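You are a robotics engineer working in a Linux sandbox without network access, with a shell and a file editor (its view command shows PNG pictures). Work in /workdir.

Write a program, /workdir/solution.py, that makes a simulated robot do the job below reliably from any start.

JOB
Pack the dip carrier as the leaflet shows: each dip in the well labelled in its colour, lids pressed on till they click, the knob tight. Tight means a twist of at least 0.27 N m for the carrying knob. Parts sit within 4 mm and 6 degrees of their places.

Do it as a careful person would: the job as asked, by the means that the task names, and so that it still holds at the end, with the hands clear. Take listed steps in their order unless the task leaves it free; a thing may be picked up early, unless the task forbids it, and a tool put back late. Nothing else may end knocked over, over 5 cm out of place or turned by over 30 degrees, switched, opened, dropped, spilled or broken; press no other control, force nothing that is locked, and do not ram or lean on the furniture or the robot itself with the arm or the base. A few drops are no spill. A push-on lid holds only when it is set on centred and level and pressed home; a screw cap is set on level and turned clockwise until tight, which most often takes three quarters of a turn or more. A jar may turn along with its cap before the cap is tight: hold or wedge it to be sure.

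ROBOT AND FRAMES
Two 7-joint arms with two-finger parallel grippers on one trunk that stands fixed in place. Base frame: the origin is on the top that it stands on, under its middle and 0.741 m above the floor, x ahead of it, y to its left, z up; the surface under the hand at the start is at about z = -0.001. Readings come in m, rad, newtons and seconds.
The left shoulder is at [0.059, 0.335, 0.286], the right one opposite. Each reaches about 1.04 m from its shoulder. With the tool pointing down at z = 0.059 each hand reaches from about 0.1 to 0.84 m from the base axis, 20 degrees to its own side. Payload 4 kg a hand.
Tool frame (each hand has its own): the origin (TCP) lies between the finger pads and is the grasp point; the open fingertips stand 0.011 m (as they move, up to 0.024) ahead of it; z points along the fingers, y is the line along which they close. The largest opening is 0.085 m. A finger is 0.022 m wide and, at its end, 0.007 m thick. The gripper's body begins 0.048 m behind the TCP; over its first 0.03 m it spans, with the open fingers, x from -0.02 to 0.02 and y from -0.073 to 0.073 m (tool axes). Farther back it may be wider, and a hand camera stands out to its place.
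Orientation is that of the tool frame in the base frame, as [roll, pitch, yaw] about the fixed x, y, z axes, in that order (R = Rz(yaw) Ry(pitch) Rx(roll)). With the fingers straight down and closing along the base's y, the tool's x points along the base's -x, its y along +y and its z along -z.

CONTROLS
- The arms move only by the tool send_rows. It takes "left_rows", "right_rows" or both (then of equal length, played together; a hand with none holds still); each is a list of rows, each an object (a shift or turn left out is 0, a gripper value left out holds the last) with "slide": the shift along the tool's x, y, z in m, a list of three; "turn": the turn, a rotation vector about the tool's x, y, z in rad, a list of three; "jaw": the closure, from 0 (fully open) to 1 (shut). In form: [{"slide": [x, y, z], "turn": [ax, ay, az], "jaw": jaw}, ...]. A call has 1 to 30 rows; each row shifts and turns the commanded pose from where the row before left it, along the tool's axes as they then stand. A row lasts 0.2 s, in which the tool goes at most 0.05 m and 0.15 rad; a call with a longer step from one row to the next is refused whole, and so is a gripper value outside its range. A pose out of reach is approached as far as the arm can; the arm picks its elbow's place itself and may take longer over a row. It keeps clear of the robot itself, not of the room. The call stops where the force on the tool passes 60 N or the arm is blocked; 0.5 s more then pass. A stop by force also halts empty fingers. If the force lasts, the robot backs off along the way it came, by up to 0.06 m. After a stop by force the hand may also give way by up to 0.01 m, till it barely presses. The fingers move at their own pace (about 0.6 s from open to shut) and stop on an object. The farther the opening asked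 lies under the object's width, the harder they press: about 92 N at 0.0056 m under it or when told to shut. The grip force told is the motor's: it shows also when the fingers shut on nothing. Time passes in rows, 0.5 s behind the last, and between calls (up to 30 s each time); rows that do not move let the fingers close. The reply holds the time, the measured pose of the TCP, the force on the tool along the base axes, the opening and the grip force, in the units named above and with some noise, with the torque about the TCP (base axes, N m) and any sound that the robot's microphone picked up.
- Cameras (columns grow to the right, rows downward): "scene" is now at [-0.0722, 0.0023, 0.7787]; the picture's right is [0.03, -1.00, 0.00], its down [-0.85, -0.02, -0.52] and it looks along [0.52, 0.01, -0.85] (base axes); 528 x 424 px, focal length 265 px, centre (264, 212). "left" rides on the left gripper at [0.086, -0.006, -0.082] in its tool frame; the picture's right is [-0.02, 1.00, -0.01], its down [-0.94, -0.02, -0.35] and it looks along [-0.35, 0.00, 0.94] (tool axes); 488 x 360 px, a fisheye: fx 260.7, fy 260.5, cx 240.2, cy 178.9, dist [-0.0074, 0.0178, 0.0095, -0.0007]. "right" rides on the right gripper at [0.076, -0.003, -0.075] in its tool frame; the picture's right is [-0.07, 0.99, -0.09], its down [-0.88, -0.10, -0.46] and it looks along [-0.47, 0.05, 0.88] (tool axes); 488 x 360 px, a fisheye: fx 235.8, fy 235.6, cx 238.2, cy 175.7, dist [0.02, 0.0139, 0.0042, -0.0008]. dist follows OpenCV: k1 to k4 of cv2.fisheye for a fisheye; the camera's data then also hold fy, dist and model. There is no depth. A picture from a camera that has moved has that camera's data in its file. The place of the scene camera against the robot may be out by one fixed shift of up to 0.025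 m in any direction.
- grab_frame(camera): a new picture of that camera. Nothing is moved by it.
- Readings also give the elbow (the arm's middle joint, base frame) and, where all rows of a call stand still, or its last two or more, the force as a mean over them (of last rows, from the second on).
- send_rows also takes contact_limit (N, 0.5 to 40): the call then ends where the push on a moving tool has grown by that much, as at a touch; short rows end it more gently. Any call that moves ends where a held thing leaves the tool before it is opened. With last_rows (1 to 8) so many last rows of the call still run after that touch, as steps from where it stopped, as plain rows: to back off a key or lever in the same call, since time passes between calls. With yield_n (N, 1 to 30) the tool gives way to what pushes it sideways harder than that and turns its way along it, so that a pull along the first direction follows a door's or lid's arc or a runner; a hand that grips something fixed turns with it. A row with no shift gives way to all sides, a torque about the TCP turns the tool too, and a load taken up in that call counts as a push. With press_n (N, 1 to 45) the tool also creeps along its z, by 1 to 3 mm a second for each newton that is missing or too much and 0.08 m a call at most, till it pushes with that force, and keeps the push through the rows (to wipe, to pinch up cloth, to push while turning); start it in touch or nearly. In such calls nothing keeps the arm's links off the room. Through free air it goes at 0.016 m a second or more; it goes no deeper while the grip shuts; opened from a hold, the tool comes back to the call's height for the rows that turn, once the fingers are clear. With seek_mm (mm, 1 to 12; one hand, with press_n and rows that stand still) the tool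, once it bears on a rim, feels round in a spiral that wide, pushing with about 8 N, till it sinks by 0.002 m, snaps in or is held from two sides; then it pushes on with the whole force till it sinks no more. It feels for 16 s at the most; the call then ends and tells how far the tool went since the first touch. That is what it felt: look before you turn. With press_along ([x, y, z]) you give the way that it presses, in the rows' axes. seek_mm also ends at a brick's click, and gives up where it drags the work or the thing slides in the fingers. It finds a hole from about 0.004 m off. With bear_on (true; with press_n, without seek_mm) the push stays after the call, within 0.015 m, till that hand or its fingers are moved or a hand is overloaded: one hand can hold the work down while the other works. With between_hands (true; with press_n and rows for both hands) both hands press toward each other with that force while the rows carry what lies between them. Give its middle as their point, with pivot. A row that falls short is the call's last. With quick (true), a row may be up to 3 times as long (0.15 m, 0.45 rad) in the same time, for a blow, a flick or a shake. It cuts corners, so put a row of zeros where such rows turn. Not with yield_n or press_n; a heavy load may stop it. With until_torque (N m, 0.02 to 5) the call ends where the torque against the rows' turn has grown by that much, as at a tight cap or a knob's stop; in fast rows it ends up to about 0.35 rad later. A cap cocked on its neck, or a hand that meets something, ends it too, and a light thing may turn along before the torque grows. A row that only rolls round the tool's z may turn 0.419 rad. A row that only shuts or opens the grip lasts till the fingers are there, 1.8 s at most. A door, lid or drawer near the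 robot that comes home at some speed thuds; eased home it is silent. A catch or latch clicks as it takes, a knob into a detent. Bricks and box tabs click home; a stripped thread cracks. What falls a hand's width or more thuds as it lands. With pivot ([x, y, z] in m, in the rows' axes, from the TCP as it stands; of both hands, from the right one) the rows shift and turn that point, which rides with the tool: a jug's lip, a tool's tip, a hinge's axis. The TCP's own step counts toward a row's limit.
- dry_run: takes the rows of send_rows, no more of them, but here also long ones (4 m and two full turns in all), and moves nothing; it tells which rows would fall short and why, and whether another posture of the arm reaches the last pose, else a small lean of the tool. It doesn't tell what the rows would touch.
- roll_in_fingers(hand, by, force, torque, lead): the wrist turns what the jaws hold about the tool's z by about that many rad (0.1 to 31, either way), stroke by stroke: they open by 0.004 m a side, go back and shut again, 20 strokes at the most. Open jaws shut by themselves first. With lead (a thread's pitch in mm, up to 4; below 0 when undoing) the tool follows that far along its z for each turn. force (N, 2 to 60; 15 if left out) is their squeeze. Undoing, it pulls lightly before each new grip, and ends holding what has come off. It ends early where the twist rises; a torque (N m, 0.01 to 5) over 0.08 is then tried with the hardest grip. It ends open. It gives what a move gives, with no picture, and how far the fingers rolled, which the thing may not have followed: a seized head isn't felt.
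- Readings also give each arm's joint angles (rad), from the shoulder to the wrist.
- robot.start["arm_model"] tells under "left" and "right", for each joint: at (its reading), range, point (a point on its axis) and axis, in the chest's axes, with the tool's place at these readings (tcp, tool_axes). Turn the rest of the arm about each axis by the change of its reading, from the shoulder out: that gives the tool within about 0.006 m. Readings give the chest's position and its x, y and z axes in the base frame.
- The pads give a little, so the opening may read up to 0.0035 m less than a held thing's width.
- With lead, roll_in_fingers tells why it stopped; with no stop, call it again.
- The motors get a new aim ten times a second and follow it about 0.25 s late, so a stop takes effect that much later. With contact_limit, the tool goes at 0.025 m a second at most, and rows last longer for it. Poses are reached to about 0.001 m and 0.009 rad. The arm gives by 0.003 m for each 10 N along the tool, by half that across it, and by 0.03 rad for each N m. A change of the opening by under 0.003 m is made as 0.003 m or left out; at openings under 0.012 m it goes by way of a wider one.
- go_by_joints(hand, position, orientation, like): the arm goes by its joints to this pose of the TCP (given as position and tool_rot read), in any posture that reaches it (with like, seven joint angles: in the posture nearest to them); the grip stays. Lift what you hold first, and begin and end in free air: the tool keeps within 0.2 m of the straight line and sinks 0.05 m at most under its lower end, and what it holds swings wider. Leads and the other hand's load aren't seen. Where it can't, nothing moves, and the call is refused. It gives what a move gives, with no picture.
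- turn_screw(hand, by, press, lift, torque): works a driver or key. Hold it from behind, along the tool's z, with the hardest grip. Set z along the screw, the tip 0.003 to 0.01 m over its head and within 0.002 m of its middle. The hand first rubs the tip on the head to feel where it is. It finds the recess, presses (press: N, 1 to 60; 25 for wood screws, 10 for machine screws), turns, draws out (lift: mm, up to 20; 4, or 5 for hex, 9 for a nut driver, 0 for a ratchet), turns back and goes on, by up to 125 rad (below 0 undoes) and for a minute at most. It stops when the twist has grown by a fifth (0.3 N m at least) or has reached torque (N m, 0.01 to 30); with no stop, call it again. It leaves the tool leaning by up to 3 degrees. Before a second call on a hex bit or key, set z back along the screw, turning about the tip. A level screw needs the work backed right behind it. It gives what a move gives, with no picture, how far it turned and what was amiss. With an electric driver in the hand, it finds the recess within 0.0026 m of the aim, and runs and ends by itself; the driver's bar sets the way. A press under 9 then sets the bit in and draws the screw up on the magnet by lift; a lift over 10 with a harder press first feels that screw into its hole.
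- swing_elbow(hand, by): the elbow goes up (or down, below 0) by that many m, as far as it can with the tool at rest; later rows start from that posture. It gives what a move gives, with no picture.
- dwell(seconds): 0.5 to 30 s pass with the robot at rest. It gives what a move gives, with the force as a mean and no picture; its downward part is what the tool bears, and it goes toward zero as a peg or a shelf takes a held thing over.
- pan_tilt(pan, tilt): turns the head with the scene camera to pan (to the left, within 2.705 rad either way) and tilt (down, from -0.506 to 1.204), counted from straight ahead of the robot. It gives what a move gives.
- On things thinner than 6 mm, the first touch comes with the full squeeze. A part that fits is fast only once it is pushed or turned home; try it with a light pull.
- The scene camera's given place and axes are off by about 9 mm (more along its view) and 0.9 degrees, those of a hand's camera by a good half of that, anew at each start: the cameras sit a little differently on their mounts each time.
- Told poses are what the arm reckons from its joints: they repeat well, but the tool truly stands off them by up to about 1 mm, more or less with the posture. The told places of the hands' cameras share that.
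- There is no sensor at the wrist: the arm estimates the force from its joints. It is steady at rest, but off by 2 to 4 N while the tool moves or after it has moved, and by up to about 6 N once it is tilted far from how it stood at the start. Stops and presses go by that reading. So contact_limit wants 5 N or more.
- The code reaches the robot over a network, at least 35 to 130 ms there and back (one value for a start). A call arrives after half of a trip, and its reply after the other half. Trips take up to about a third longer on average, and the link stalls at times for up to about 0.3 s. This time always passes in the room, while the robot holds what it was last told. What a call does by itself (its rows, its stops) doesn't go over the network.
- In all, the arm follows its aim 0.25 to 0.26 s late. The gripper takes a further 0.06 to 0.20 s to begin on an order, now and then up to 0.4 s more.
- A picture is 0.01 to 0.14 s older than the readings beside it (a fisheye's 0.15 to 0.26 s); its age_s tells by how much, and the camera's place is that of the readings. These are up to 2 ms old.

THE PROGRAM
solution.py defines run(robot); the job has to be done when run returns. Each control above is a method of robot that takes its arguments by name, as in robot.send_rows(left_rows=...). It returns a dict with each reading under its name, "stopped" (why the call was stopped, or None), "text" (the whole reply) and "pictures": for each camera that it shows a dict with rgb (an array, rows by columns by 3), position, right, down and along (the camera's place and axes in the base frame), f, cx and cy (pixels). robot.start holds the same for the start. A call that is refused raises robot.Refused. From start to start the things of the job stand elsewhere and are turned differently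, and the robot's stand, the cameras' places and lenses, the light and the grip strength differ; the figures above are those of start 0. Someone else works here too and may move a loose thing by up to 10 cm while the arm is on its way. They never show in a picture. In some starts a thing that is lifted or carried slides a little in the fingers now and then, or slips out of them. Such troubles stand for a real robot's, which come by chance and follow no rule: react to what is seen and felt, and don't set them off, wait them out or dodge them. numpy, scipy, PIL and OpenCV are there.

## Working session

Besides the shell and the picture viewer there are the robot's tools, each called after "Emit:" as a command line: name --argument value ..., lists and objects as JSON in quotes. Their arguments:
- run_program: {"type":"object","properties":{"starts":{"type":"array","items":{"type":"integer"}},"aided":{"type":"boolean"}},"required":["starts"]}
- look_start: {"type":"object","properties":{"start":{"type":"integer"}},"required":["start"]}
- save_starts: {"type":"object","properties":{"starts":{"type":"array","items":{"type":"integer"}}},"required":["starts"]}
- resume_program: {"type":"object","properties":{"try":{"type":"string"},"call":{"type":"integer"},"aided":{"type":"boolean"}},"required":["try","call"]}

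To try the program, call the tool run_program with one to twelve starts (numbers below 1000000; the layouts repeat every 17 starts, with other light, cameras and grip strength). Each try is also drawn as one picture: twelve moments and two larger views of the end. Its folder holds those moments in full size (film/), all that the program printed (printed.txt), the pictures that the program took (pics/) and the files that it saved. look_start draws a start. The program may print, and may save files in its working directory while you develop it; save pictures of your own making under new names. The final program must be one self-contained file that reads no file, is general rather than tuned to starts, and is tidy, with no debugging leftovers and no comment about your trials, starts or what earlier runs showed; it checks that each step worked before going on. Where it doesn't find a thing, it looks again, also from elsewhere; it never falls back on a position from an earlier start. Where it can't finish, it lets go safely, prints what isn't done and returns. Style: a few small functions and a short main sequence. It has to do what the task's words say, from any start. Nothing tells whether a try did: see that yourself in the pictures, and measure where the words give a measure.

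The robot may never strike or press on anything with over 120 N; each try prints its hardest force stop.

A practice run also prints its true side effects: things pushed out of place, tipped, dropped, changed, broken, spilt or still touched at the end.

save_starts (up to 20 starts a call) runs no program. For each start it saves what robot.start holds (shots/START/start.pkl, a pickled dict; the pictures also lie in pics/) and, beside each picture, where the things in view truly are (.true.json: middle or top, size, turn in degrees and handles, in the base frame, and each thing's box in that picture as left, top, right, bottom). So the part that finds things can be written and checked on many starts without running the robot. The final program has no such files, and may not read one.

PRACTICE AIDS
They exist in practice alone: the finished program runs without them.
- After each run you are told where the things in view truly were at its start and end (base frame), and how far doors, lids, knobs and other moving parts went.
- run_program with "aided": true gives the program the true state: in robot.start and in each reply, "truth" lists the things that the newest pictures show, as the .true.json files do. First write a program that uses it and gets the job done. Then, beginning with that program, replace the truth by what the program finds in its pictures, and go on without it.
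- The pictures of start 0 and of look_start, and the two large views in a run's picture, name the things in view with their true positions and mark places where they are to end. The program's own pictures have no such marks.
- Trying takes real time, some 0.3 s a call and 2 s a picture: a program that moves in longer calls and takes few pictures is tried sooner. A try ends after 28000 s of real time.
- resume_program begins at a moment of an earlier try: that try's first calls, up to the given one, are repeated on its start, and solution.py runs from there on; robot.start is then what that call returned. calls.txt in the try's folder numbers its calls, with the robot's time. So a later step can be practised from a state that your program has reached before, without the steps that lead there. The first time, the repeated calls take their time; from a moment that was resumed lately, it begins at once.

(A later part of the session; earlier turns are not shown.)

```bash
cd /workdir && cat build.sh && sh build.sh && wc -l src/*.py solution.py && cat src/a_base.py src/b_vision.py
```

```text
cd /workdir; cat src/a_base.py src/b_vision.py src/c_arm.py src/d_plan.py src/e_find.py src/f_job.py $1 > solution.py; python3 -c "import solution"; wc -l solution.py
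1230 solution.py
   208 src/a_base.py
   285 src/b_vision.py
   157 src/c_arm.py
   134 src/d_plan.py
   132 src/e_find.py
   314 src/f_job.py
  1230 solution.py
  2460 total
"""Pack the dip carrier: dips into their wells, lids on, keeper disc on the stud, knob tight.

Every part is round, so each is found and measured by fitting circles to the edges that the hand cameras see.
Lengths are in metres, for a set of nominal size; the set's real size is measured on the carrier.
"""
from contextlib import suppress
from dataclasses import dataclass, field, replace
from functools import partial

import cv2
import numpy as np
from scipy.ndimage import gaussian_filter1d
from scipy.optimize import least_squares, linear_sum_assignment
from scipy.spatial.transform import Rotation

UP = np.array([0.0, 0.0, 1.0])
FINGERS_DOWN = np.diag([1.0, -1.0, -1.0])
UPPER_ARM, FOREARM, WRIST_TO_TCP = 0.421, 0.314, 0.31
HAND_CAMERA = np.array([0.08, 0.0, -0.08])
FULL_OPENING = 0.085
IMPOSSIBLE = 100.0  # the cost of a pose that cannot be taken
FAINT_EDGE = 0.03   # a step in log brightness that is about as large as the grain

# The carrier; heights count from its top face.
CARRIER_RADIUS, CARRIER_THICKNESS = 0.1195, 0.019
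WELL_CIRCLE, WELL_RADIUS, LABEL_CIRCLE = 0.0705, 0.0217, 0.1075
STUD_TOP = 0.0562
THREAD_LEAD = 0.00125 / (2 * np.pi)  # per radian
TIGHT_TORQUE = 0.45  # the 0.27 N m asked for, with room for the error of the reading
WELLS = range(6)

# The bench, from the middle of the layout.
BOARD_DISTANCE, BOARD_THICKNESS = 0.28, 0.01
ROOM_BEHIND, ROOM_ASIDE = 0.34, 0.72  # short of the walls


@dataclass(eq=False)
class Kind:
    """The shape of a part. Depths count down from the middle of its top."""
    name: str
    radius: float
    height: float
    grip_radius: float
    grip_depth: float    # where the pads touch it
    finger_depth: float  # how far down the fingertips may go
    squeeze: float       # how far under its width the jaws are sent
    seat: float          # its top above the carrier when it has been set on
    entry: float         # the last stretch down to its seat, which is gone by feel
    clarity: float       # the share of its contours that a picture usually shows
    contours: tuple      # each is the envelope of some rings (radius, depth); inner edges have negative radii


POT = Kind("dip", 0.0244, 0.0350, 0.0242, 0.001, 0.0150, 0.0009, 0.0224, 0.020, 0.62, (
    [(0.0241, 0.0009), (0.0245, 0.0022)], [(0.0241, 0.0009), (0.0245, 0.0022), (0.018, 0.035)],
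    [(-0.0227, 0.0006), (-0.0227, 0.0045)]))
LID = Kind("lid", 0.0273, 0.0098, 0.0272, 0.004, 0.0085, 0.0030, 0.0272, 0.012, 0.42, (
    [(0.0275, 0.0034), (0.0267, 0.0015)], [(0.0267, 0.0015), (0.0275, 0.0034), (0.0273, 0.0095)],
    [(0.0246, 0.004)], [(0.0247, 0.0095)]))
DISC = Kind("keeper disc", 0.0535, 0.0157, 0.0146, 0.005, 0.0100, 0.0035, 0.0423, 0.036, 0.65, (
    [(0.0538, 0.0123), (0.0535, 0.0157)], [(0.0147, 0.0003)], [(0.0041, 0.0)]))
KNOB = Kind("knob", 0.0186, 0.0392, 0.0183, 0.011, 0.0260, 0.0035, 0.0892, 0.012, 0.62, (
    [(0.018, 0.0032), (0.0148, 0.0), (0.018, 0.014), (0.0115, 0.039)], [(0.0148, 0.0)]))
KINDS = POT, LID, DISC, KNOB  # in the leaflet's order


class Setback(Exception):
    """A step did not work."""


class Slip(Setback):
    """The fingers lost touch with what they held."""


# ---------------------------------------------------------------- geometry

def rot(vector):
    return Rotation.from_rotvec(vector).as_matrix()


def turn_between(a, b):
    """The rotation vector, in the axes a, that turns them into the axes b."""
    return Rotation.from_matrix(a.T @ b).as_rotvec()


def wrap(angle):
    return (angle + np.pi) % (2 * np.pi) - np.pi


def level(angle):
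    """The level unit vector(s) at this bearing."""
    return np.stack([np.cos(angle), np.sin(angle), np.zeros_like(angle)], -1)


def bearing(vector):
    return np.arctan2(vector[..., 1], vector[..., 0])


def norm(vector):
    return np.linalg.norm(vector, axis=-1)


def tilt_to(axis):
    """The smallest rotation that takes the vertical to this axis."""
    hinge = np.cross(UP, axis)
    return rot(hinge / (norm(hinge) + 1e-12) * np.arctan2(norm(hinge), axis[2]))


def fingertip(opening):
    """How far the fingertips stand ahead of the TCP: they swing on parallel links."""
    return 0.0248 - 0.052 + np.sqrt(0.052 ** 2 - (opening / 2 - 0.0085) ** 2)


@dataclass(eq=False)
class Part:
    kind: Kind
    scale: float
    top: np.ndarray
    axis: np.ndarray = field(default_factory=UP.copy)
    support: float = 0.0       # how well the pictures bore it out
    colour: np.ndarray = None
    well: int = None           # where a dip or a lid belongs
    ledge: tuple = ()          # points of a board's top that it lies against

    @property
    def width(self):
        return 2 * self.kind.grip_radius * self.scale

    @property
    def bottom(self):
        return self.top - self.kind.height * self.scale * self.axis

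    def overlaps(self, other):
        apart = norm((self.top - other.top)[:2])
        shared = min(self.top[2], other.top[2]) - max(self.bottom[2], other.bottom[2])
        return apart < 0.03 and shared > 0.007 or apart < 0.02 and self.kind is other.kind


@dataclass
class Carrier:
    centre: np.ndarray
    yaw: float
    scale: float

    def aligned(self, yaw):
        """The same carrier with its wells counted from the one nearest to this bearing."""
        return replace(self, yaw=yaw + wrap(6 * (self.yaw - yaw)) / 6)

    def outward(self, well):
        return level(self.yaw + well * np.pi / 3)

    def point(self, well=None, height=0.0):
        """A point over the middle of a well, or over the stud."""
        aside = 0.0 if well is None else WELL_CIRCLE * self.outward(well)
        return self.centre + self.scale * (aside + height * UP)


@dataclass
class Hold:
    """Where a point and an axis through it lie in the tool's frame."""
    offset: np.ndarray
    axis: np.ndarray

    @staticmethod
    def leaning(offset, lean):
        """A positive lean lifts the camera's side of the hand."""
        return Hold(np.array(offset, float), np.array([np.sin(lean), 0.0, -np.cos(lean)]))

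    @staticmethod
    def found(part, position, axes):
        return Hold((part.top - position) @ axes, part.axis @ axes)

    @staticmethod
    def grasping(part, lean):
        """The deepest grip on a part that keeps the fingertips' lower corners off what lies under them."""
        kind, shift = part.kind, -0.008 * np.sin(lean)
        room = (kind.finger_depth - kind.grip_depth) * part.scale - (0.011 - abs(shift)) * abs(np.sin(lean))
        hold = Hold.leaning([shift, 0, fingertip(part.width) - min(0.011, room / np.cos(lean))], lean)
        return replace(hold, offset=hold.offset + kind.grip_depth * part.scale * hold.axis)

    def pose(self, point, heading, axis=UP):
        """The tool pose(s) that bring the held point and axis there, with the camera toward the heading(s)."""
        axes = tilt_to(axis) @ rot(np.multiply.outer(heading, UP)) @ tilt_to(FINGERS_DOWN @ self.axis).T @ FINGERS_DOWN
        return point - axes @ self.offset, axes


def gripper_pieces(opening):
    """The corners of the convex pieces of the gripper that its camera can see, in the tool's frame."""
    tip, half = fingertip(opening), opening / 2
    pad = [(0.012, half - 0.001, tip), (0.012, half + 0.009, tip), (0.012, half + 0.017, tip - 0.022),
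           (0.012, half - 0.001, tip - 0.04), (0.012, half + 0.02, tip - 0.04)]
    links = [(0.02, half, tip - 0.04), (0.02, half + 0.033, tip - 0.04), (0.02, 0.073, -0.06), (0.02, 0.012, -0.06)]
    body = [(0.02, 0.045, -0.054), (0.04, 0.02, -0.056), (0.04, 0.0, -0.056), (0.04, 0.0, -0.09), (0.04, 0.045, -0.09)]
    return [np.array([(end * x, side * y, z) for x, y, z in piece for end in (-1, 1)])
            for piece in (pad, links, body) for side in (-1, 1)]


def hand_points(opening):
    """Points on the outside of the fingers, their links, the gripper's body and the camera, in the tool's frame."""
    tip, half = fingertip(opening), opening / 2
    fingers = [(x * wide, side * (half + out), tip - back)
               for wide, out, back in [(0.011, 0.007, 0), (0.011, 0.015, 0.022), (0.02, 0.033, 0.045)]
               for x in (-1, 0, 1) for side in (-1, 1)]
    links = [(x, y, -0.048) for x in (-0.02, 0.02) for y in (-0.073, 0.073)]
    body = [(*0.045 * level(a)[:2], z) for a in np.arange(8) * np.pi / 4 for z in (-0.055, -0.18, -WRIST_TO_TCP)]
    camera = [(x, y, z) for x, z in [(0.06, -0.066), (0.102, -0.07), (0.102, -0.115)] for y in (-0.048, -0.016, 0.016, 0.048)]
    return np.array(fingers + links + body + camera)


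# ---------------------------------------------------------------- seeing

class View:
    """A picture of a hand's fisheye camera, and where points of the room fall in it."""

    def __init__(self, picture, arm):
        self.arm, self.picture = arm, picture
        self.rgb = picture["rgb"].astype(np.float32)
        self.tone = np.log(self.rgb + 30)  # shows edges as strongly in the shade as in the light
        self.free = np.zeros(self.rgb.shape[:2], np.float32)
        self.free[4:-4, 4:-4] = 1
        position, axes = arm.pose
        for piece in gripper_pieces(arm.read("grip_width")):
            self.cover(position + piece @ axes.T)

    @property
    def camera(self):
        """The camera's place and axes, corrected for how it really sits on its mount."""
        axes = np.transpose([self.picture[name] for name in ("right", "down", "along")])
        return self.picture["position"] + axes @ self.arm.mount[:3], axes @ rot(self.arm.mount[3:])

    def project(self, points):
        (place, axes), lens = self.camera, self.picture
        rays = (points - place) @ axes
        aside = norm(rays[..., :2]) + 1e-12
        angle = np.arctan2(aside, rays[..., 2])
        bent = angle * np.polyval([*lens["dist"][::-1], 1], np.minimum(angle, 1.5) ** 2)
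        return rays[..., :2] * (bent / aside)[..., None] * (lens["f"], lens["fy"]) + (lens["cx"], lens["cy"])

    def cover(self, points):
        """Disregard what lies behind a convex body."""
        cv2.fillConvexPoly(self.free, cv2.convexHull(self.project(points).round().astype(np.int32)), 0)

    def trace(self, outline):
        """An outline's pixels, and the unit normals there."""
        points, tangents = outline
        pixels, ahead = self.project(np.stack([points, points + 1e-4 * tangents]))
        normals = (ahead - pixels)[:, ::-1] * (1, -1)
        return pixels, normals / norm(normals)[:, None]

    def edges(self, pixels, normals, reach):
        """At each half pixel along each normal: how clear an edge of that direction is there, and its exact offset."""
        across, along = np.arange(-reach - 1.5, reach + 1.6, 0.5), np.arange(-3, 4)
        offsets = across[:, None] * normals[:, None, None] + along[:, None, None] * (normals[:, None, None, ::-1] * (1, -1))
        patches = sample(self.tone, pixels[:, None, None] + offsets)
        steps = norm((patches[:, :, 4:] - patches[:, :, :-4]).mean(1))
        askew = norm((patches[:, 2:, 3:-3] - patches[:, :-2, 3:-3]).mean(1))
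        before, step, after = steps[:, :-2], steps[:, 1:-1], steps[:, 2:]
        clear = step ** 2 / (step ** 2 + (3 * askew) ** 2 + FAINT_EDGE * step + 1e-9) * (step >= before) * (step > after)
        exact = across[3:-3] + 0.25 * (after - before) / np.maximum(2 * step - before - after, 1e-6)
        return clear * sample(self.free, pixels[:, None] + offsets[:, 3, 3:-3]), exact

    def support(self, outline):
        """The share of an outline's free part that has an edge under it."""
        pixels, normals = self.trace(outline)
        clear, offsets = self.edges(pixels, normals, 2)
        found = (clear * np.exp(-offsets ** 2)).max(1)
        return found.sum() / max(sample(self.free, pixels).sum(), 0.4 * len(pixels))


def sample(image, pixels):
    """The image's values at any array of pixel positions."""
    rows = pixels.reshape(len(pixels), -1, 2).astype(np.float32)
    values = cv2.remap(image, rows, None, cv2.INTER_LINEAR, borderMode=cv2.BORDER_REPLICATE)
    return values.reshape(pixels.shape[:-1] + image.shape[2:])


def ring(centre, radius, axis=UP, count=48):
    """An outline: points of a circle, and the tangents there."""
    outward = level(np.arange(count) * 2 * np.pi / count) @ tilt_to(axis).T
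    return np.array([centre + radius * outward, np.cross(axis, outward)])


def level_grid(middle, half, pitch):
    steps = np.arange(-half, half, pitch)
    return middle + np.stack(np.meshgrid(steps, steps, 0.0), -1)[:, :, 0]


def edge_field(views, grid):
    """The edges on a level grid as doubled angles, so that light-to-dark counts as dark-to-light; and how often it is seen."""
    edges, seen = 0, 0
    for view in views:
        pixels = view.project(grid)
        tone, free = cv2.GaussianBlur(sample(view.tone, pixels), (0, 0), 0.7), sample(view.free, pixels)
        slope = np.gradient(tone, axis=1) + 1j * np.gradient(tone, axis=0)
        edges = edges + free * (slope ** 2).sum(-1) / ((abs(slope) ** 2).sum(-1) + (FAINT_EDGE / 2) ** 2)
        seen = seen + free
    return edges, seen


def ring_scores(edges, seen, radius):
    """For each cell of an edge field: how well (up to 1) a ring of this radius, in cells, shows round it."""
    steps = np.arange(-int(radius) - 3, int(radius) + 4)
    spokes = steps + 1j * steps[:, None]
    band = np.exp(-(abs(spokes) - radius) ** 2)
    wanted = band * np.exp(2j * np.angle(spokes))
    gather = partial(cv2.filter2D, ddepth=-1, borderType=cv2.BORDER_CONSTANT)
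    found = gather(edges.real.copy(), kernel=wanted.real) + gather(edges.imag.copy(), kernel=wanted.imag)
    return found / (gather(seen, kernel=band) + 0.3 * band.sum())


def fit(views, outline, guess, spread, reach):
    """Adjust numbers, within about their spread, till outline(numbers, view) lies on edges within `reach` pixels."""
    numbers, spread = np.array(guess, float), np.array(spread)
    scattered = np.random.default_rng(0).normal(size=(150, len(numbers))) * np.linspace(0, 1.2, 150)[:, None]
    for tries, blurs in ((scattered, (2.5, 1.5, 1.0, 0.7)), (0.3 * scattered[::3], (1.0, 0.7)), (scattered[:1], (0.7,))):
        evidence = []
        for view in views:
            pixels, normals = view.trace(outline(numbers, view))
            moved = np.array([view.project(outline(numbers + nudge, view)[0]) for nudge in np.diag(0.01 * spread)])
            evidence.append((100 * ((moved - pixels) * normals).sum(2).T, *view.edges(pixels, normals, reach)))
        numbers = numbers + spread * settle(tries, (guess - numbers) / spread, blurs, *map(np.concatenate, zip(*evidence)))
    return numbers


def settle(tries, home, blurs, slopes, clear, offsets):
    """Let many trial changes be drawn to the edges near them, and weakly toward home. Returns the best of them."""
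    count, size = slopes.shape
    squares = (slopes[:, :, None] * slopes[:, None]).reshape(count, -1)
    for blur in blurs:
        near, pull = (gaussian_filter1d(each, 2 * blur, mode="constant") * 5 * blur for each in (clear, clear * offsets))
        for _ in range(4):
            cells = np.arange(count), np.clip(np.rint(2 * tries @ slopes.T).astype(int) + near.shape[1] // 2, 0, near.shape[1] - 1)
            trust = 1 / (near[cells] + 0.5) / (2 * blur) ** 2
            stiffness = ((trust * near[cells]) @ squares).reshape(-1, size, size) + np.eye(size)
            tries = np.linalg.solve(stiffness, ((trust * pull[cells]) @ slopes + home)[..., None])[..., 0]
    return tries[np.argmax(near[cells].sum(1) - 0.5 * norm(tries - home) ** 2)]


def spot_carrier(views, middle, half, scales=(0.94, 0.97, 1.0, 1.03, 1.06, 1.09, 1.12)):
    """The best match for a rim round six wells near a place, with its score."""
    pitch = 0.003
    grid = level_grid(middle, half + 0.14, pitch)
    edges, seen = edge_field(views, grid)
    yaws = np.radians(np.arange(0, 360, 1.5)).reshape(6, -1)
    found = []
    for scale in scales:
        rims, wells = (ring_scores(edges, seen, radius * scale / pitch) for radius in (CARRIER_RADIUS, WELL_RADIUS))
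        rows, columns = np.unravel_index(np.argsort(-rims, None)[:200], rims.shape)
        cells = np.stack([columns, rows], 1)[:, None, None] + level(yaws)[..., :2] * WELL_CIRCLE * scale / pitch
        scores = (rims[rows, columns][:, None] + sample(wells, cells).mean(1)) / 2
        place, yaw = np.unravel_index(scores.argmax(), scores.shape)
        found.append((scores.max(), Carrier(grid[rows[place], columns[place]], yaws[0, yaw], scale)))
    return max(found, key=lambda each: each[0])


def carrier_outline(carrier, wells=WELLS):
    rings = [ring(carrier.point(well), WELL_RADIUS * carrier.scale, count=24) for well in wells]
    return np.concatenate([ring(carrier.centre, CARRIER_RADIUS * carrier.scale, count=96), *rings], 1)


def calibrate(views, carrier):
    """Find how a camera sits on its hand, and with it the carrier. Returns None if the views disagree."""
    def outline(numbers, view):
        view.arm.mount = numbers[5:]
        return carrier_outline(Carrier(numbers[:3], *numbers[3:5]))

    def misses(numbers):
        gaps = [view.project(outline(numbers, view)[0]) - pixels for view, pixels in zip(views, spotted)]
        return np.append(np.array(gaps)[:, ::12], (numbers - guess) / spread)

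    spotted = []
    for view in views:
        seen = spot_carrier([view], carrier.centre, 0.02, carrier.scale + np.arange(-4, 5) * 0.025)[1]
        spotted.append(view.project(carrier_outline(seen.aligned(carrier.yaw))[0]))
    guess = np.array([*carrier.centre, carrier.yaw, carrier.scale, 0, 0, 0, 0, 0, 0])
    spread = np.array([0.02, 0.02, 0.01, 0.1, 0.05] + [0.005] * 3 + [0.015] * 3)
    rough = least_squares(misses, guess, x_scale=spread, loss="soft_l1").x
    numbers = fit(views, outline, rough, [0.001] * 3 + [0.01] * 2 + [0.001] * 3 + [0.004] * 3, 8)
    agreed = min(view.support(outline(numbers, view)) for view in views) > 0.45
    return Carrier(numbers[:3], *numbers[3:5]) if agreed else None


def part_outline(part, view):
    """A part's contours as a view shows them."""
    outward, tangents = ring(0, 1, part.axis)
    eye = view.camera[0] - part.top
    contours = []
    for contour in part.kind.contours:
        radii, depths = np.transpose(contour) * part.scale
        seen = np.argmax((radii - (outward @ eye)[:, None]) / (eye @ part.axis + depths), 1)
        contours.append([part.top + radii[seen, None] * outward - depths[seen, None] * part.axis, tangents])
    return np.concatenate(contours, 1)


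def rim_support(part, view):
    return view.support(part_outline(part, view)[:, :48])


def pooled(supports):
    """The mean of the three best views; what only one of several views shows counts half."""
    best = np.sort(supports)[-3:]
    return best.sum() / max(min(2, len(best)), np.count_nonzero(best))


def fit_part(views, part, spread=(0.003, 0.003, 0.003, 0.2, 0.2), axes=np.eye(3), reach=12):
    """A part shifted along three axes and tilted about the first two onto its edges."""
    def moved(numbers):
        return replace(part, top=part.top + axes @ numbers[:3], axis=rot(axes[:, :2] @ numbers[3:]) @ part.axis)

    found = moved(fit(views, lambda numbers, view: part_outline(moved(numbers), view), np.zeros(5), spread, reach))
    return replace(found, support=pooled([rim_support(found, view) for view in views]))


def fit_carrier(view, carrier, wells):
    """A carrier slid and turned onto the edges of its rim and its empty wells, or None if it isn't there."""
    def moved(numbers):
        return Carrier(carrier.centre + numbers[:3], carrier.yaw + numbers[3], carrier.scale)

    spread = 0.004, 0.004, 0.0005, 0.04
    found = moved(fit([view], lambda numbers, _: carrier_outline(moved(numbers), wells), np.zeros(4), spread, 20))
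    return found if view.support(carrier_outline(found, wells)) > 0.35 else None


def spot_parts(views, kind, scale, bottoms, half, count):
    """The likeliest places of parts of a kind that stand round any of some points, and as high as these."""
    pitch, (radius, depth) = 0.0015, np.multiply(kind.contours[0][0], scale)
    grids = np.array([level_grid(bottom + (kind.height * scale - depth) * UP, half, pitch) for bottom in bottoms])
    scores = np.array([ring_scores(*edge_field(views, grid), radius / pitch) for grid in grids])
    parts = []
    for _ in range(count):
        place = grids[np.unravel_index(scores.argmax(), scores.shape)]
        parts.append(Part(kind, scale, place + depth * UP))
        scores[norm((grids - place)[..., :2]) < radius] = -1
    return parts


def colour_at(views, points):
    """The colour of a patch, from its most vivid pixels: those without glare, shadow or lettering."""
    pixels = [view.project(points) for view in views]
    colours = np.concatenate([sample(view.rgb, each)[sample(view.free, each) == 1] for view, each in zip(views, pixels)])
    if len(colours) < 20:
        return np.full(3, np.nan)
    return np.median(colours[np.argsort(-np.ptp(colours, axis=1))[:len(colours) // 4]], 0)


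def label_colours(views, carrier):
    patch = level_grid(np.zeros(3), 1, 0.1) * (0.006, 0.021, 0) + (LABEL_CIRCLE, 0, 0)
    turns = [rot(bearing(carrier.outward(well)) * UP) for well in WELLS]
    return np.array([colour_at(views, carrier.centre + carrier.scale * patch @ turn.T) for turn in turns])


def dip_colour(views, pot):
    return colour_at(views, level_grid(pot.top - 0.0045 * pot.axis, 0.011, 0.001))


def colour_gaps(colours, others):
    """How unlike each of some colours is to each of some others. Paleness counts only where it is near to white."""
    def traits(rgb):
        hue, saturation, value = cv2.cvtColor(np.float32([rgb]) + 1, cv2.COLOR_RGB2HSV)[0].T
        return 3 * np.minimum(saturation, 0.5)[:, None] * level(1.5 * wrap(np.radians(hue))) + 1.2 * np.log(value)[:, None] * UP

    return np.nan_to_num(norm(traits(colours)[:, None] - traits(others)) ** 2)


def board_shares(views, points):
    """For each point, the share of the views in which it looks blue, and the share in which it looks green."""
    blues = greens = seen = 0
    for view in views:
        pixels = view.project(points)
        (red, green, blue), free = np.moveaxis(sample(view.tone, pixels), -1, 0), sample(view.free, pixels)
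        blues = blues + free * (blue > red + 0.12) * (blue > green)
        greens = greens + free * (green > red + 0.12) * (green > blue + 0.08)
        seen = seen + free
    return np.array([blues, greens]) / np.maximum(seen, 1)


def toward_blue_board(views, middle):
    """The level direction across the layout from the green board to the blue one."""
    sides = level(np.radians(np.arange(0, 360, 2)))
    board = level_grid(np.array([BOARD_DISTANCE, 0, 0]), 0.14, 0.01).reshape(-1, 3)
    points = middle + board[:, :1] * sides[:, None] + board[:, 1:2] * np.cross(UP, sides)[:, None]
    blues, greens = board_shares(views, points).mean(2)
    return sides[np.argmax(gaussian_filter1d(blues + np.roll(greens, len(sides) // 2), 3, mode="wrap"))]


def ledge_beside(views, part, table):
    """The points of a board's top that would be in the fingers' way round a part that lies flat on the table."""
    if part.axis[2] < 0.995 or part.bottom[2] > table + BOARD_THICKNESS / 2:
        return ()
    middle = np.append(part.top[:2], table + BOARD_THICKNESS)
    points = np.concatenate([ring(middle, part.width / 2 + gap)[0] for gap in (0.005, 0.013)])
    return points[board_shares(views, points).sum(0) > 0.4]
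```

```bash
cd /workdir && cat src/c_arm.py src/d_plan.py
```

```text
# ---------------------------------------------------------------- moving one arm

class Arm:
    """One arm with its gripper and camera. `aim` is the pose that the rows have commanded so far."""

    def __init__(self, robot, side):
        self.robot, self.side, self.reply = robot, side, robot.start
        self.shoulder = np.add(robot.start["chest position"], robot.start["arm_model"][side]["point"][1])
        self.sense = robot.start["arm_model"][side]["axis"][0][2]  # which way the first and the last joint count
        self.aim = self.pose
        self.mount = np.zeros(6)  # shift and turn of the camera against its told place
        self.heard = ""
        self.parked = False

    def read(self, name):
        return self.reply[f"{self.side}_{name}"]

    @property
    def pose(self):
        return np.array(self.read("position")), Rotation.from_euler("xyz", self.read("tool_rot")).as_matrix()

    def picture(self):
        return View(self.listen(self.robot.grab_frame(camera=self.side))["pictures"][self.side], self)

    def listen(self, reply):
        self.heard += " ".join(line for line in reply["text"].splitlines() if line.startswith("heard"))
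        return reply

    def check(self, reply):
        """Take a move's reply. Returns whether a limit that was asked for ended it; any other stop is a setback."""
        self.reply = self.listen(reply)
        stop = reply["stopped"] or next((line for line in reply["text"].splitlines() if "out of reach" in line), None)
        if stop and "asked" not in stop:
            self.aim = self.pose
            raise (Slip if "left the tool" in stop else Setback)(stop)
        return bool(stop)

    def send(self, rows, **options):
        return any(self.check(self.robot.send_rows(**{f"{self.side}_rows": rows[first:first + 30]}, **options))
                   for first in range(0, len(rows), 30))

    def follow(self, poses, opening=None, settle=False, **options):
        """Go through poses, one row each; `settle` lets the arm come to rest, as for a picture."""
        rows = [{"slide": (a[1].T @ (b[0] - a[0])).tolist(), "turn": turn_between(a[1], b[1]).tolist()}
                for a, b in zip([self.aim] + poses, poses)]
        if opening is not None:
            rows[0]["jaw"] = max(0.0, 1 - opening / FULL_OPENING)
        self.aim = poses[-1]
        stopped = self.send(rows + [{}] * 2 * settle, **options)
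        if settle and not stopped:
            (told, told_axes), (real, real_axes) = self.aim, self.pose
            trust = 1.0 if norm(real - told) > 0.003 else 0.3
            self.aim = told + trust * (real - told), told_axes @ rot(0.2 * turn_between(told_axes, real_axes))
        return stopped

    def line(self, position, axes=None, step=0.03, **options):
        start, start_axes = self.aim
        turn = np.zeros(3) if axes is None else turn_between(start_axes, axes)
        count = int(max(norm(position - start) / step, norm(turn) / 0.14)) + 1
        shares = np.arange(1, count + 1) / count
        return self.follow([(start + t * (position - start), start_axes @ rot(t * turn)) for t in shares], **options)

    def rise(self, by, **options):
        return self.line(self.aim[0] + by * UP, **options)

    def roll(self, by, **options):
        """Turn the hand about its own axis."""
        (position, axes), angles = self.aim, np.linspace(0, by, int(abs(by) / 0.14) + 2)
        stopped = self.follow([(position, axes @ rot(angle * UP)) for angle in angles[1:]], **options)
        if stopped:
            self.aim = self.pose
        return stopped

    def feel_down(self, by, force=6.0, step=0.003):
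        """Sink until something is touched. Returns how far the tool really went."""
        (start, axes), height = self.aim, self.pose[0][2]
        if self.rise(-by, step=step, contact_limit=force):
            self.aim = np.append(start[:2], self.pose[0][2]), axes
        return height - self.pose[0][2]

    def jaws(self, opening):
        self.send([{"jaw": float(np.clip(1 - opening / FULL_OPENING, 0, 1))}, {}])

    def release(self, opening):
        """Open the jaws; parting from a thing may stop the first attempt."""
        for _ in range(2):
            with suppress(Setback):
                return self.jaws(opening)

    def steady(self, name):
        """The mean of a reading over a moment at rest."""
        values = []
        for _ in range(3):
            with suppress(Slip):
                self.send([{}])
            values.append(self.read(name))
        return np.mean(values, 0)

    def holds_something(self):
        return self.steady("gripper_force") > 0.8

    def back_off(self, by):
        """Rise with nothing held; parting from a thing that both fingers touched may stop the first attempt."""
        goal = np.append(self.aim[0][:2], self.pose[0][2] + by)
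        for _ in range(2):
            with suppress(Setback):
                return self.line(goal, step=0.012)

    def polar(self, position, axes):
        """A pose as the wrist's distance and bearing from the shoulder, the TCP's height, the wrist's twist, the lean."""
        wrist = position - WRIST_TO_TCP * axes[..., 2] - self.shoulder
        upright = Rotation.from_matrix(axes @ FINGERS_DOWN)
        heading = 2 * np.arctan2(*upright.as_quat()[..., 2:].T)
        lean = (Rotation.from_rotvec(np.multiply.outer(-heading, UP)) * upright).as_rotvec()
        return np.array([norm(wrist[..., :2]), bearing(wrist), position[..., 2], wrap(heading - bearing(wrist)), *lean.T[:2]])

    def from_polar(self, distance, azimuth, height, twist, *lean):
        axes = rot((azimuth + twist) * UP) @ rot([*lean, 0]) @ FINGERS_DOWN
        position = self.shoulder + distance * level(azimuth) + WRIST_TO_TCP * axes[:, 2]
        return np.append(position[:2], height), axes

    def arc(self, pose, height):
        """Poses that lead up to a height, round the shoulder and down to a pose, never through the wrist's end stop."""
        start, end = self.polar(*self.aim), self.polar(*pose)
        twist = self.sense * self.read("joint angles")[6]
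        start[3] = twist + wrap(start[3] - twist) if abs(start[3]) > 2.6 else start[3]
        stations = np.array([start, start, end, end])
        stations[1:3, 2] = np.maximum(stations[1:3, 2], height)
        above = stations[1:3, 2] + WRIST_TO_TCP - self.shoulder[2]
        stations[1:3, 0] = np.minimum(stations[1:3, 0], np.sqrt(0.722 ** 2 - above ** 2))
        poses = []
        for a, b in zip(stations, stations[1:]):
            out, round_, up, twist, *lean = b - a
            way = norm([out, round_ * max(a[0], b[0]), up]) + WRIST_TO_TCP * (
                norm(lean) + abs(round_ + twist) * max(norm(a[4:]), norm(b[4:])))
            count = int(np.ceil(max(way / 0.04, (np.hypot(round_ + twist, norm(lean))) / 0.125) - 1e-6))
            poses += [self.from_polar(*(a + (b - a) * (i + 1) / count)) for i in range(count)]
        return poses or [pose]

    def sweep(self, poses, opening=None):
        """Follow a long way in stretches, between which the elbow is brought up again: it tends to sag aside."""
        for first in range(0, len(poses), 10):
            joints, (position, axes) = self.read("joint angles"), self.aim
            if abs(joints[2]) > 0.5 and position[2] > 0.115:
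                upright = [float(self.sense * self.polar(position, axes)[1]), joints[1], 0.0, *joints[3:]]
                self.check(self.robot.go_by_joints(hand=self.side, position=position.tolist(), like=upright,
                                                   orientation=Rotation.from_matrix(axes).as_euler("xyz").tolist()))
            self.follow(poses[first:first + 10], opening, settle=first + 10 >= len(poses))

    def elbow(self, wrist):
        """Where the raised elbow stands for some places of the wrist."""
        reach = norm(wrist - self.shoulder)
        slope = np.arcsin((wrist - self.shoulder)[:, 2] / reach)
        slope += np.arccos(np.clip((UPPER_ARM ** 2 + reach ** 2 - FOREARM ** 2) / (2 * UPPER_ARM * reach), -1, 1))
        return self.shoulder + UPPER_ARM * (np.cos(slope)[:, None] * level(bearing(wrist - self.shoulder)) + np.outer(np.sin(slope), UP))


# ---------------------------------------------------------------- the bench and the ways over it

@dataclass
class Stance:
    """An arm's way to stand at a point."""
    arm: Arm
    hold: Hold
    heading: float
    cost: float

    def pose(self, point, axis=UP):
        if self.cost >= IMPOSSIBLE:
            raise Setback(f"the {self.arm.side} arm cannot get to a place")
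        return self.hold.pose(point, self.heading, axis)


class Bench:
    """What is known of the things on the bench, and collision-free moves among them."""

    def __init__(self, robot):
        self.arms = [Arm(robot, "left"), Arm(robot, "right")]
        self.carrier = None
        self.labels = None  # the colour of each well's label
        self.middle = None  # the middle of the layout, on the table between the two boards
        self.back = None    # the level direction from there toward the leaflet
        self.boards = {}    # for each kind of part, the middle of the board that it is laid out on
        self.loose = []
        self.packed = []
        self.surveys = 0

    @property
    def table(self):
        return self.carrier.point(None, -CARRIER_THICKNESS)[2]

    def nearest(self, point):
        return min(self.arms, key=lambda arm: norm(arm.shoulder - point) + 0.15 * arm.parked)

    def seat(self, part):
        return self.carrier.point(part.well, part.kind.seat)

    def vacant(self, kind):
        """The wells that still lack a part of this kind; None stands for the stud."""
        taken = [part.well for part in self.packed if part.kind is kind]
        return [well for well in (WELLS if kind in (POT, LID) else [None]) if well not in taken]

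    def stock(self, kind):
        return [part for part in self.loose if part.kind is kind]

    def note_carrier(self, carrier):
        self.carrier = carrier
        for part in self.packed:
            part.top = self.seat(part)

    def other(self, arm):
        return self.arms[arm is self.arms[0]]

    def obstacles(self, arm, target):
        """Upright cylinders as rows of x, y, top and radius: the robot, the carrier, and all parts but those at the target."""
        carrier, other = self.carrier, self.other(arm)
        rows = [(0, 0, 1, 0.07), (*arm.shoulder, 0.05), (*other.shoulder[:2], 1, 0.1)] + [(*other.aim[0][:2], 1, 0.1)] * other.parked
        rows += [(*carrier.centre, CARRIER_RADIUS * carrier.scale), (*carrier.point(None, STUD_TOP), 0.006)]
        for part in self.loose + self.packed:
            if norm((part.top - target)[:2]) > 0.01:
                radius = part.kind.radius * part.scale
                rows.append((*(part.top + radius * norm(part.axis[:2]) * UP), radius))
            else:
                rows += [(*point, 0.004) for point in part.ledge]
        return np.array(rows)

    def clearance(self, arm, positions, axes, opening, target):
        """For each tool pose, the room toward things on the bench, and toward the leaning leaflet and the walls."""
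        points = positions[:, None] + hand_points(opening) @ np.swapaxes(axes, 1, 2)
        things = self.obstacles(arm, target)
        apart = points[:, :, None] - things[:, :3]
        room = np.maximum(norm(apart[..., :2]) - things[:, 3], apart[..., 2]).min((1, 2))
        elbows = arm.elbow(positions - WRIST_TO_TCP * axes[..., 2])[:, None] + ring(0, 0.05, count=8)[0]
        points = np.concatenate([points, elbows], 1) - self.middle
        aside, behind = abs(points @ np.cross(UP, self.back)), points @ self.back
        limit = np.minimum(0.158 + 0.53 * points[..., 2] + np.clip(aside - 0.26, 0, 0.06), ROOM_BEHIND)
        return room, np.minimum(limit - behind, ROOM_ASIDE - aside).min(1)

    def stance(self, arm, hold, point, axis=UP, opening=FULL_OPENING, twist=None, penalty=lambda *pose: 0):
        """The heading at which an arm stands best at a point: within reach, clear, near a wished twist, at low penalty."""
        headings = np.arange(48) * np.pi / 24
        positions, axes = hold.pose(point, headings, axis)
        reach = norm(positions - WRIST_TO_TCP * axes[..., 2] - arm.shoulder)
        distance, azimuth, _, twists, *_ = arm.polar(positions, axes)
        room, room_around = self.clearance(arm, positions, axes, opening, point)
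        cost = (0.15 * twists ** 2 if twist is None else abs(twists - twist)) + 3 * abs(hold.axis[0])
        cost += norm(axes[:, :2, 2]) + 15 * abs(axes[:, 2, 1]) + penalty(positions, axes)
        cost += 300 * np.maximum(0.012 - room, 0) + 20 * (room < 0) + 100 * np.maximum(0.03 - room_around, 0)
        cost += 40 * np.maximum(0.28 - reach, 0) + 40 * np.maximum(reach - 0.69, 0) + 20 * np.maximum(0.22 - distance, 0)
        cost += IMPOSSIBLE * ((reach < 0.255) | (reach > 0.712) | (distance < 0.12) | (abs(azimuth) > 2.2) | (abs(twists) > 2.5))
        cost += IMPOSSIBLE * ((room < -0.008) | (room_around < -0.01))
        return Stance(arm, hold, headings[cost.argmin()], cost.min())

    def travel(self, arm, pose, opening=None, height=0.15):
        """Take a hand to a pose by way of a height, or higher where that is needed to pass the leaflet."""
        if not self.other(arm).parked:
            self.park(self.other(arm))
        arm.parked = False
        for extra in (0, 0.04, 0.08, 0.14):
            path = arm.arc(pose, height + extra)
            _, room = self.clearance(arm, *map(np.array, zip(arm.aim, *path)), FULL_OPENING, pose[0])
            if room.min() >= min(0.02, room[0], room[-1]):
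                break
        arm.sweep(path, opening)

    def park(self, arm):
        """Fold an arm high up, and swing it as far from the carrier as the room to either side allows."""
        centre = self.carrier.centre
        azimuths = bearing(centre - arm.shoulder) + np.outer([-1, 1], np.linspace(0, 2.4, 17))
        poses = [arm.from_polar(0.23, azimuth, 0.4, 0, 0, 0) for azimuth in azimuths.ravel()]
        positions, axes = map(np.array, zip(*poses))
        room = np.minimum(*self.clearance(arm, positions, axes, FULL_OPENING, centre))
        barred = np.minimum.accumulate(room.reshape(2, -1), 1).ravel() < min(0.02, room[0] - 0.005)
        apart = norm((positions - centre)[:, :2]) + 0.3 * norm((positions - self.other(arm).shoulder)[:, :2])
        arm.sweep(arm.arc(poses[np.argmax(apart + 4 * np.minimum(room, 0.06) - IMPOSSIBLE * barred)], 0.26))
        arm.parked = True

    def look(self, arm, point, offset, lean=0.0, twist=None, opening=FULL_OPENING, earlier=()):
        """Take a picture with a point at an offset in the tool's frame, from another place than some earlier ones."""
        def crowding(positions, axes):
            return sum(100 * np.maximum(0.1 - norm(positions + axes @ HAND_CAMERA - view.camera[0]), 0) for view in earlier)

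        leans = lean + np.array([0, 0.15, -0.15, 0.3, -0.3, 0.45, -0.45, 0.6, -0.6, -0.8])
        stances = [self.stance(arm, Hold.leaning(offset, each), point, twist=twist, penalty=crowding) for each in leans]
        costs = [s.cost - 4 * abs(np.sin(each)) + 6 * abs(each - lean) for s, each in zip(stances, leans)]
        pose = stances[np.argmin(costs)].pose(point)
        near = norm(pose[0] - arm.aim[0]) < 0.12 and norm(turn_between(arm.aim[1], pose[1])) < 0.5
        self.travel(arm, pose, opening, 0.12 if near else 0.15)
        return arm.picture()
```

```bash
cd /workdir && cat src/e_find.py
```

```text
# ---------------------------------------------------------------- finding things

# The wrist's twist, the hand's lean and the carrier's place in the tool's frame for each calibration picture.
CALIBRATION_VIEWS = [(-2.0, 0.0, (0.03, 0.0, 0.17)), (-1.6, 0.35, (0.03, 0.07, 0.13)), (-0.8, -0.3, (0.04, -0.06, 0.14)),
                     (0.0, 0.0, (0.03, 0.07, 0.11)), (0.8, 0.35, (0.03, -0.07, 0.13)), (1.6, -0.3, (0.04, 0.06, 0.14)),
                     (2.0, 0.0, (0.03, -0.07, 0.11))]


def find_layout(bench):
    """Find the carrier from high up, and the boards to its two sides."""
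    for swing in (0.0, 0.6, -1.2):
        for arm in bench.arms:
            arm.sweep(arm.arc(arm.from_polar(0.22, arm.polar(*arm.aim)[1] + swing, 0.34, 0, 0, -0.36), 0.32))
        views = [arm.picture() for arm in bench.arms]
        score, carrier = max((spot_carrier([view], (0.38, 0, 0.015), 0.4) for view in views), key=lambda each: each[0])
        if score > 0.42:
            bench.carrier, bench.middle = carrier, carrier.point(None, -CARRIER_THICKNESS)
            side = toward_blue_board(views, bench.middle)
            bench.back = np.cross(side, UP) * np.sign(side[1])
            bench.boards = {kind: BOARD_DISTANCE * (side if kind in (POT, DISC) else -side) + bench.middle for kind in KINDS}
            return
    raise Setback("the carrier is not to be seen")


def find_carrier(bench, arm, opening=FULL_OPENING):
    """Look for the carrier round where it last stood, and tell its wells apart by their labels."""
    old, empty = bench.carrier, bench.vacant(POT)
    for twist in (0.0, 1.5, -1.5):
        view = bench.look(arm, old.centre, (0.03, 0, 0.22), 0.1, twist, opening)
        seen = spot_carrier([view], old.centre, 0.1, [old.scale])[1]
        seen = fit_carrier(view, seen.aligned(old.yaw) if len(empty) > 1 else replace(seen, yaw=old.yaw), empty)
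        if seen:
            if bench.labels is not None and norm(seen.centre - old.centre) > 0.015:
                turned = [replace(seen, yaw=seen.yaw + well * np.pi / 3) for well in WELLS]
                seen = min(turned, key=lambda each: np.trace(np.minimum(colour_gaps(label_colours([view], each), bench.labels), 1)))
            return bench.note_carrier(seen)
    raise Setback("the carrier is not where it was")


def calibrate_camera(bench, arm):
    """Circle the empty carrier to learn how a hand's camera sits, how large the set is, and the labels' colours."""
    for _ in range(3):
        views = [bench.look(arm, bench.carrier.centre, offset, lean, twist) for twist, lean, offset in CALIBRATION_VIEWS]
        carrier = calibrate(views, bench.carrier)
        if carrier:
            bench.carrier, bench.labels = carrier, label_colours(views, carrier)
            return
        find_carrier(bench, arm)
    raise Setback("the pictures of the carrier do not agree")


def could_lie(bench, part):
    """Whether there is room for a part where it was made out. The carrier has many rings, so there it has to be plain to see."""
    if any(part.overlaps(other) for other in bench.loose + bench.packed) or part.bottom[2] < bench.table - 0.005:
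        return False
    place = part.top - bench.carrier.centre
    return norm(place[:2]) > 0.11 * part.scale or place[2] > 0.012 and part.support > 0.48


def take_stock(bench, views, kinds, middle, half, strictness, lifts=(0.0, 0.005, 0.01)):
    """Note the parts, not known yet, that some views show round a place and about so high over the table."""
    bottoms, rated = [np.append(middle[:2], bench.table + lift) for lift in lifts], []
    for kind in filter(bench.vacant, kinds):
        for guess in spot_parts(views, kind, bench.carrier.scale, bottoms, half, len(bench.vacant(kind)) + int(50 * half)):
            if not any(guess.overlaps(other) for other in bench.loose + bench.packed):
                part = fit_part(views, guess)
                rated.append((pooled([view.support(part_outline(part, view)) for view in views]), part))
    for support, part in sorted(rated, key=lambda each: -each[0]):
        if support > strictness * part.kind.clarity and norm((part.top - middle)[:2]) < half and could_lie(bench, part):
            bench.loose.append(replace(part, support=support, colour=dip_colour(views, part)))


def survey(bench, middle, kinds):
    """Look over an area from four places, other ones each time, and note afresh what lies there."""
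    arm, swing, views = bench.nearest(middle), (0.0, 0.0, 0.7, -0.7)[bench.surveys % 4], []
    bench.surveys += 1
    for twist, aside in ((0.8, 0.09), (0.8, -0.09), (-0.8, -0.09), (-0.8, 0.09)):
        with suppress(Setback):
            views.append(bench.look(arm, middle, (-0.02, aside, 0.22), 0.0, swing + twist, earlier=views))
    if len(views) < 2:
        return
    bench.loose = [part for part in bench.loose if part.kind not in kinds or norm(part.top - middle) > 0.22]
    take_stock(bench, views, kinds, middle, 0.28, 0.62)
    if norm(middle - bench.carrier.centre) < 0.15:
        take_stock(bench, views, kinds, bench.carrier.centre, 0.16, 0.75, np.arange(0.016, 0.076, 0.006))
    for kind in kinds:
        for doubtful in sorted(bench.stock(kind), key=lambda part: -part.support)[len(bench.vacant(kind)):]:
            bench.loose.remove(doubtful)


def search(bench, kind, places=()):
    """Survey some places, the board for this kind and then its surroundings, till all such parts are accounted for."""
    board = bench.boards[kind]
    for place in [*places, board, bench.carrier.centre, board - 0.15 * bench.back, 1.5 * board - 0.5 * bench.middle]:
        survey(bench, place, [other for other in KINDS if norm(bench.boards[other] - board) < 0.01])
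        if len(bench.stock(kind)) == len(bench.vacant(kind)):
            return


def inspect(bench, arm, part):
    """Measure a part from near by, and make sure that nothing has been put beside it. Returns the views."""
    views = [bench.look(arm, part.top, (0.04, 0.06, 0.09))]
    views.append(bench.look(arm, part.top, (0.04, -0.06, 0.09), twist=arm.polar(*arm.aim)[3], earlier=views))
    remeasure(part, views)
    take_stock(bench, views, KINDS, part.top, 0.12, 0.85)
    if any(len(bench.stock(kind)) > len(bench.vacant(kind)) for kind in KINDS):
        raise Setback("parts have been moved")
    part.colour = max(part.colour, dip_colour(views, part), key=lambda colour: np.nan_to_num(np.ptp(colour)))
    part.ledge = ledge_beside(views, part, bench.table)
    return views


def remeasure(part, views):
    """Update a part from some views, of which the newest has to show it as well."""
    found = fit_part(views, part)
    if norm(found.axis[:2]) < 0.1:
        found = fit_part(views, replace(found, axis=UP), (0.001, 0.001, 0.001, 1e-4, 1e-4))
    if found.support < 0.3 or rim_support(found, views[-1]) < 0.22:
        raise Setback(f"the {part.kind.name} is not where it was")
    part.top, part.axis = found.top, found.axis


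def choose_well(bench, part):
    """For a dip the well labelled in its colour, for a lid the nearest open dip."""
    wells = bench.vacant(part.kind)
    if part.kind is POT:
        pots = bench.stock(POT)
        _, columns = linear_sum_assignment(colour_gaps([pot.colour for pot in pots], bench.labels[wells]))
        return wells[columns[pots.index(part)]]
    return min(wells, key=lambda well: norm(bench.carrier.point(well) - part.top))
```

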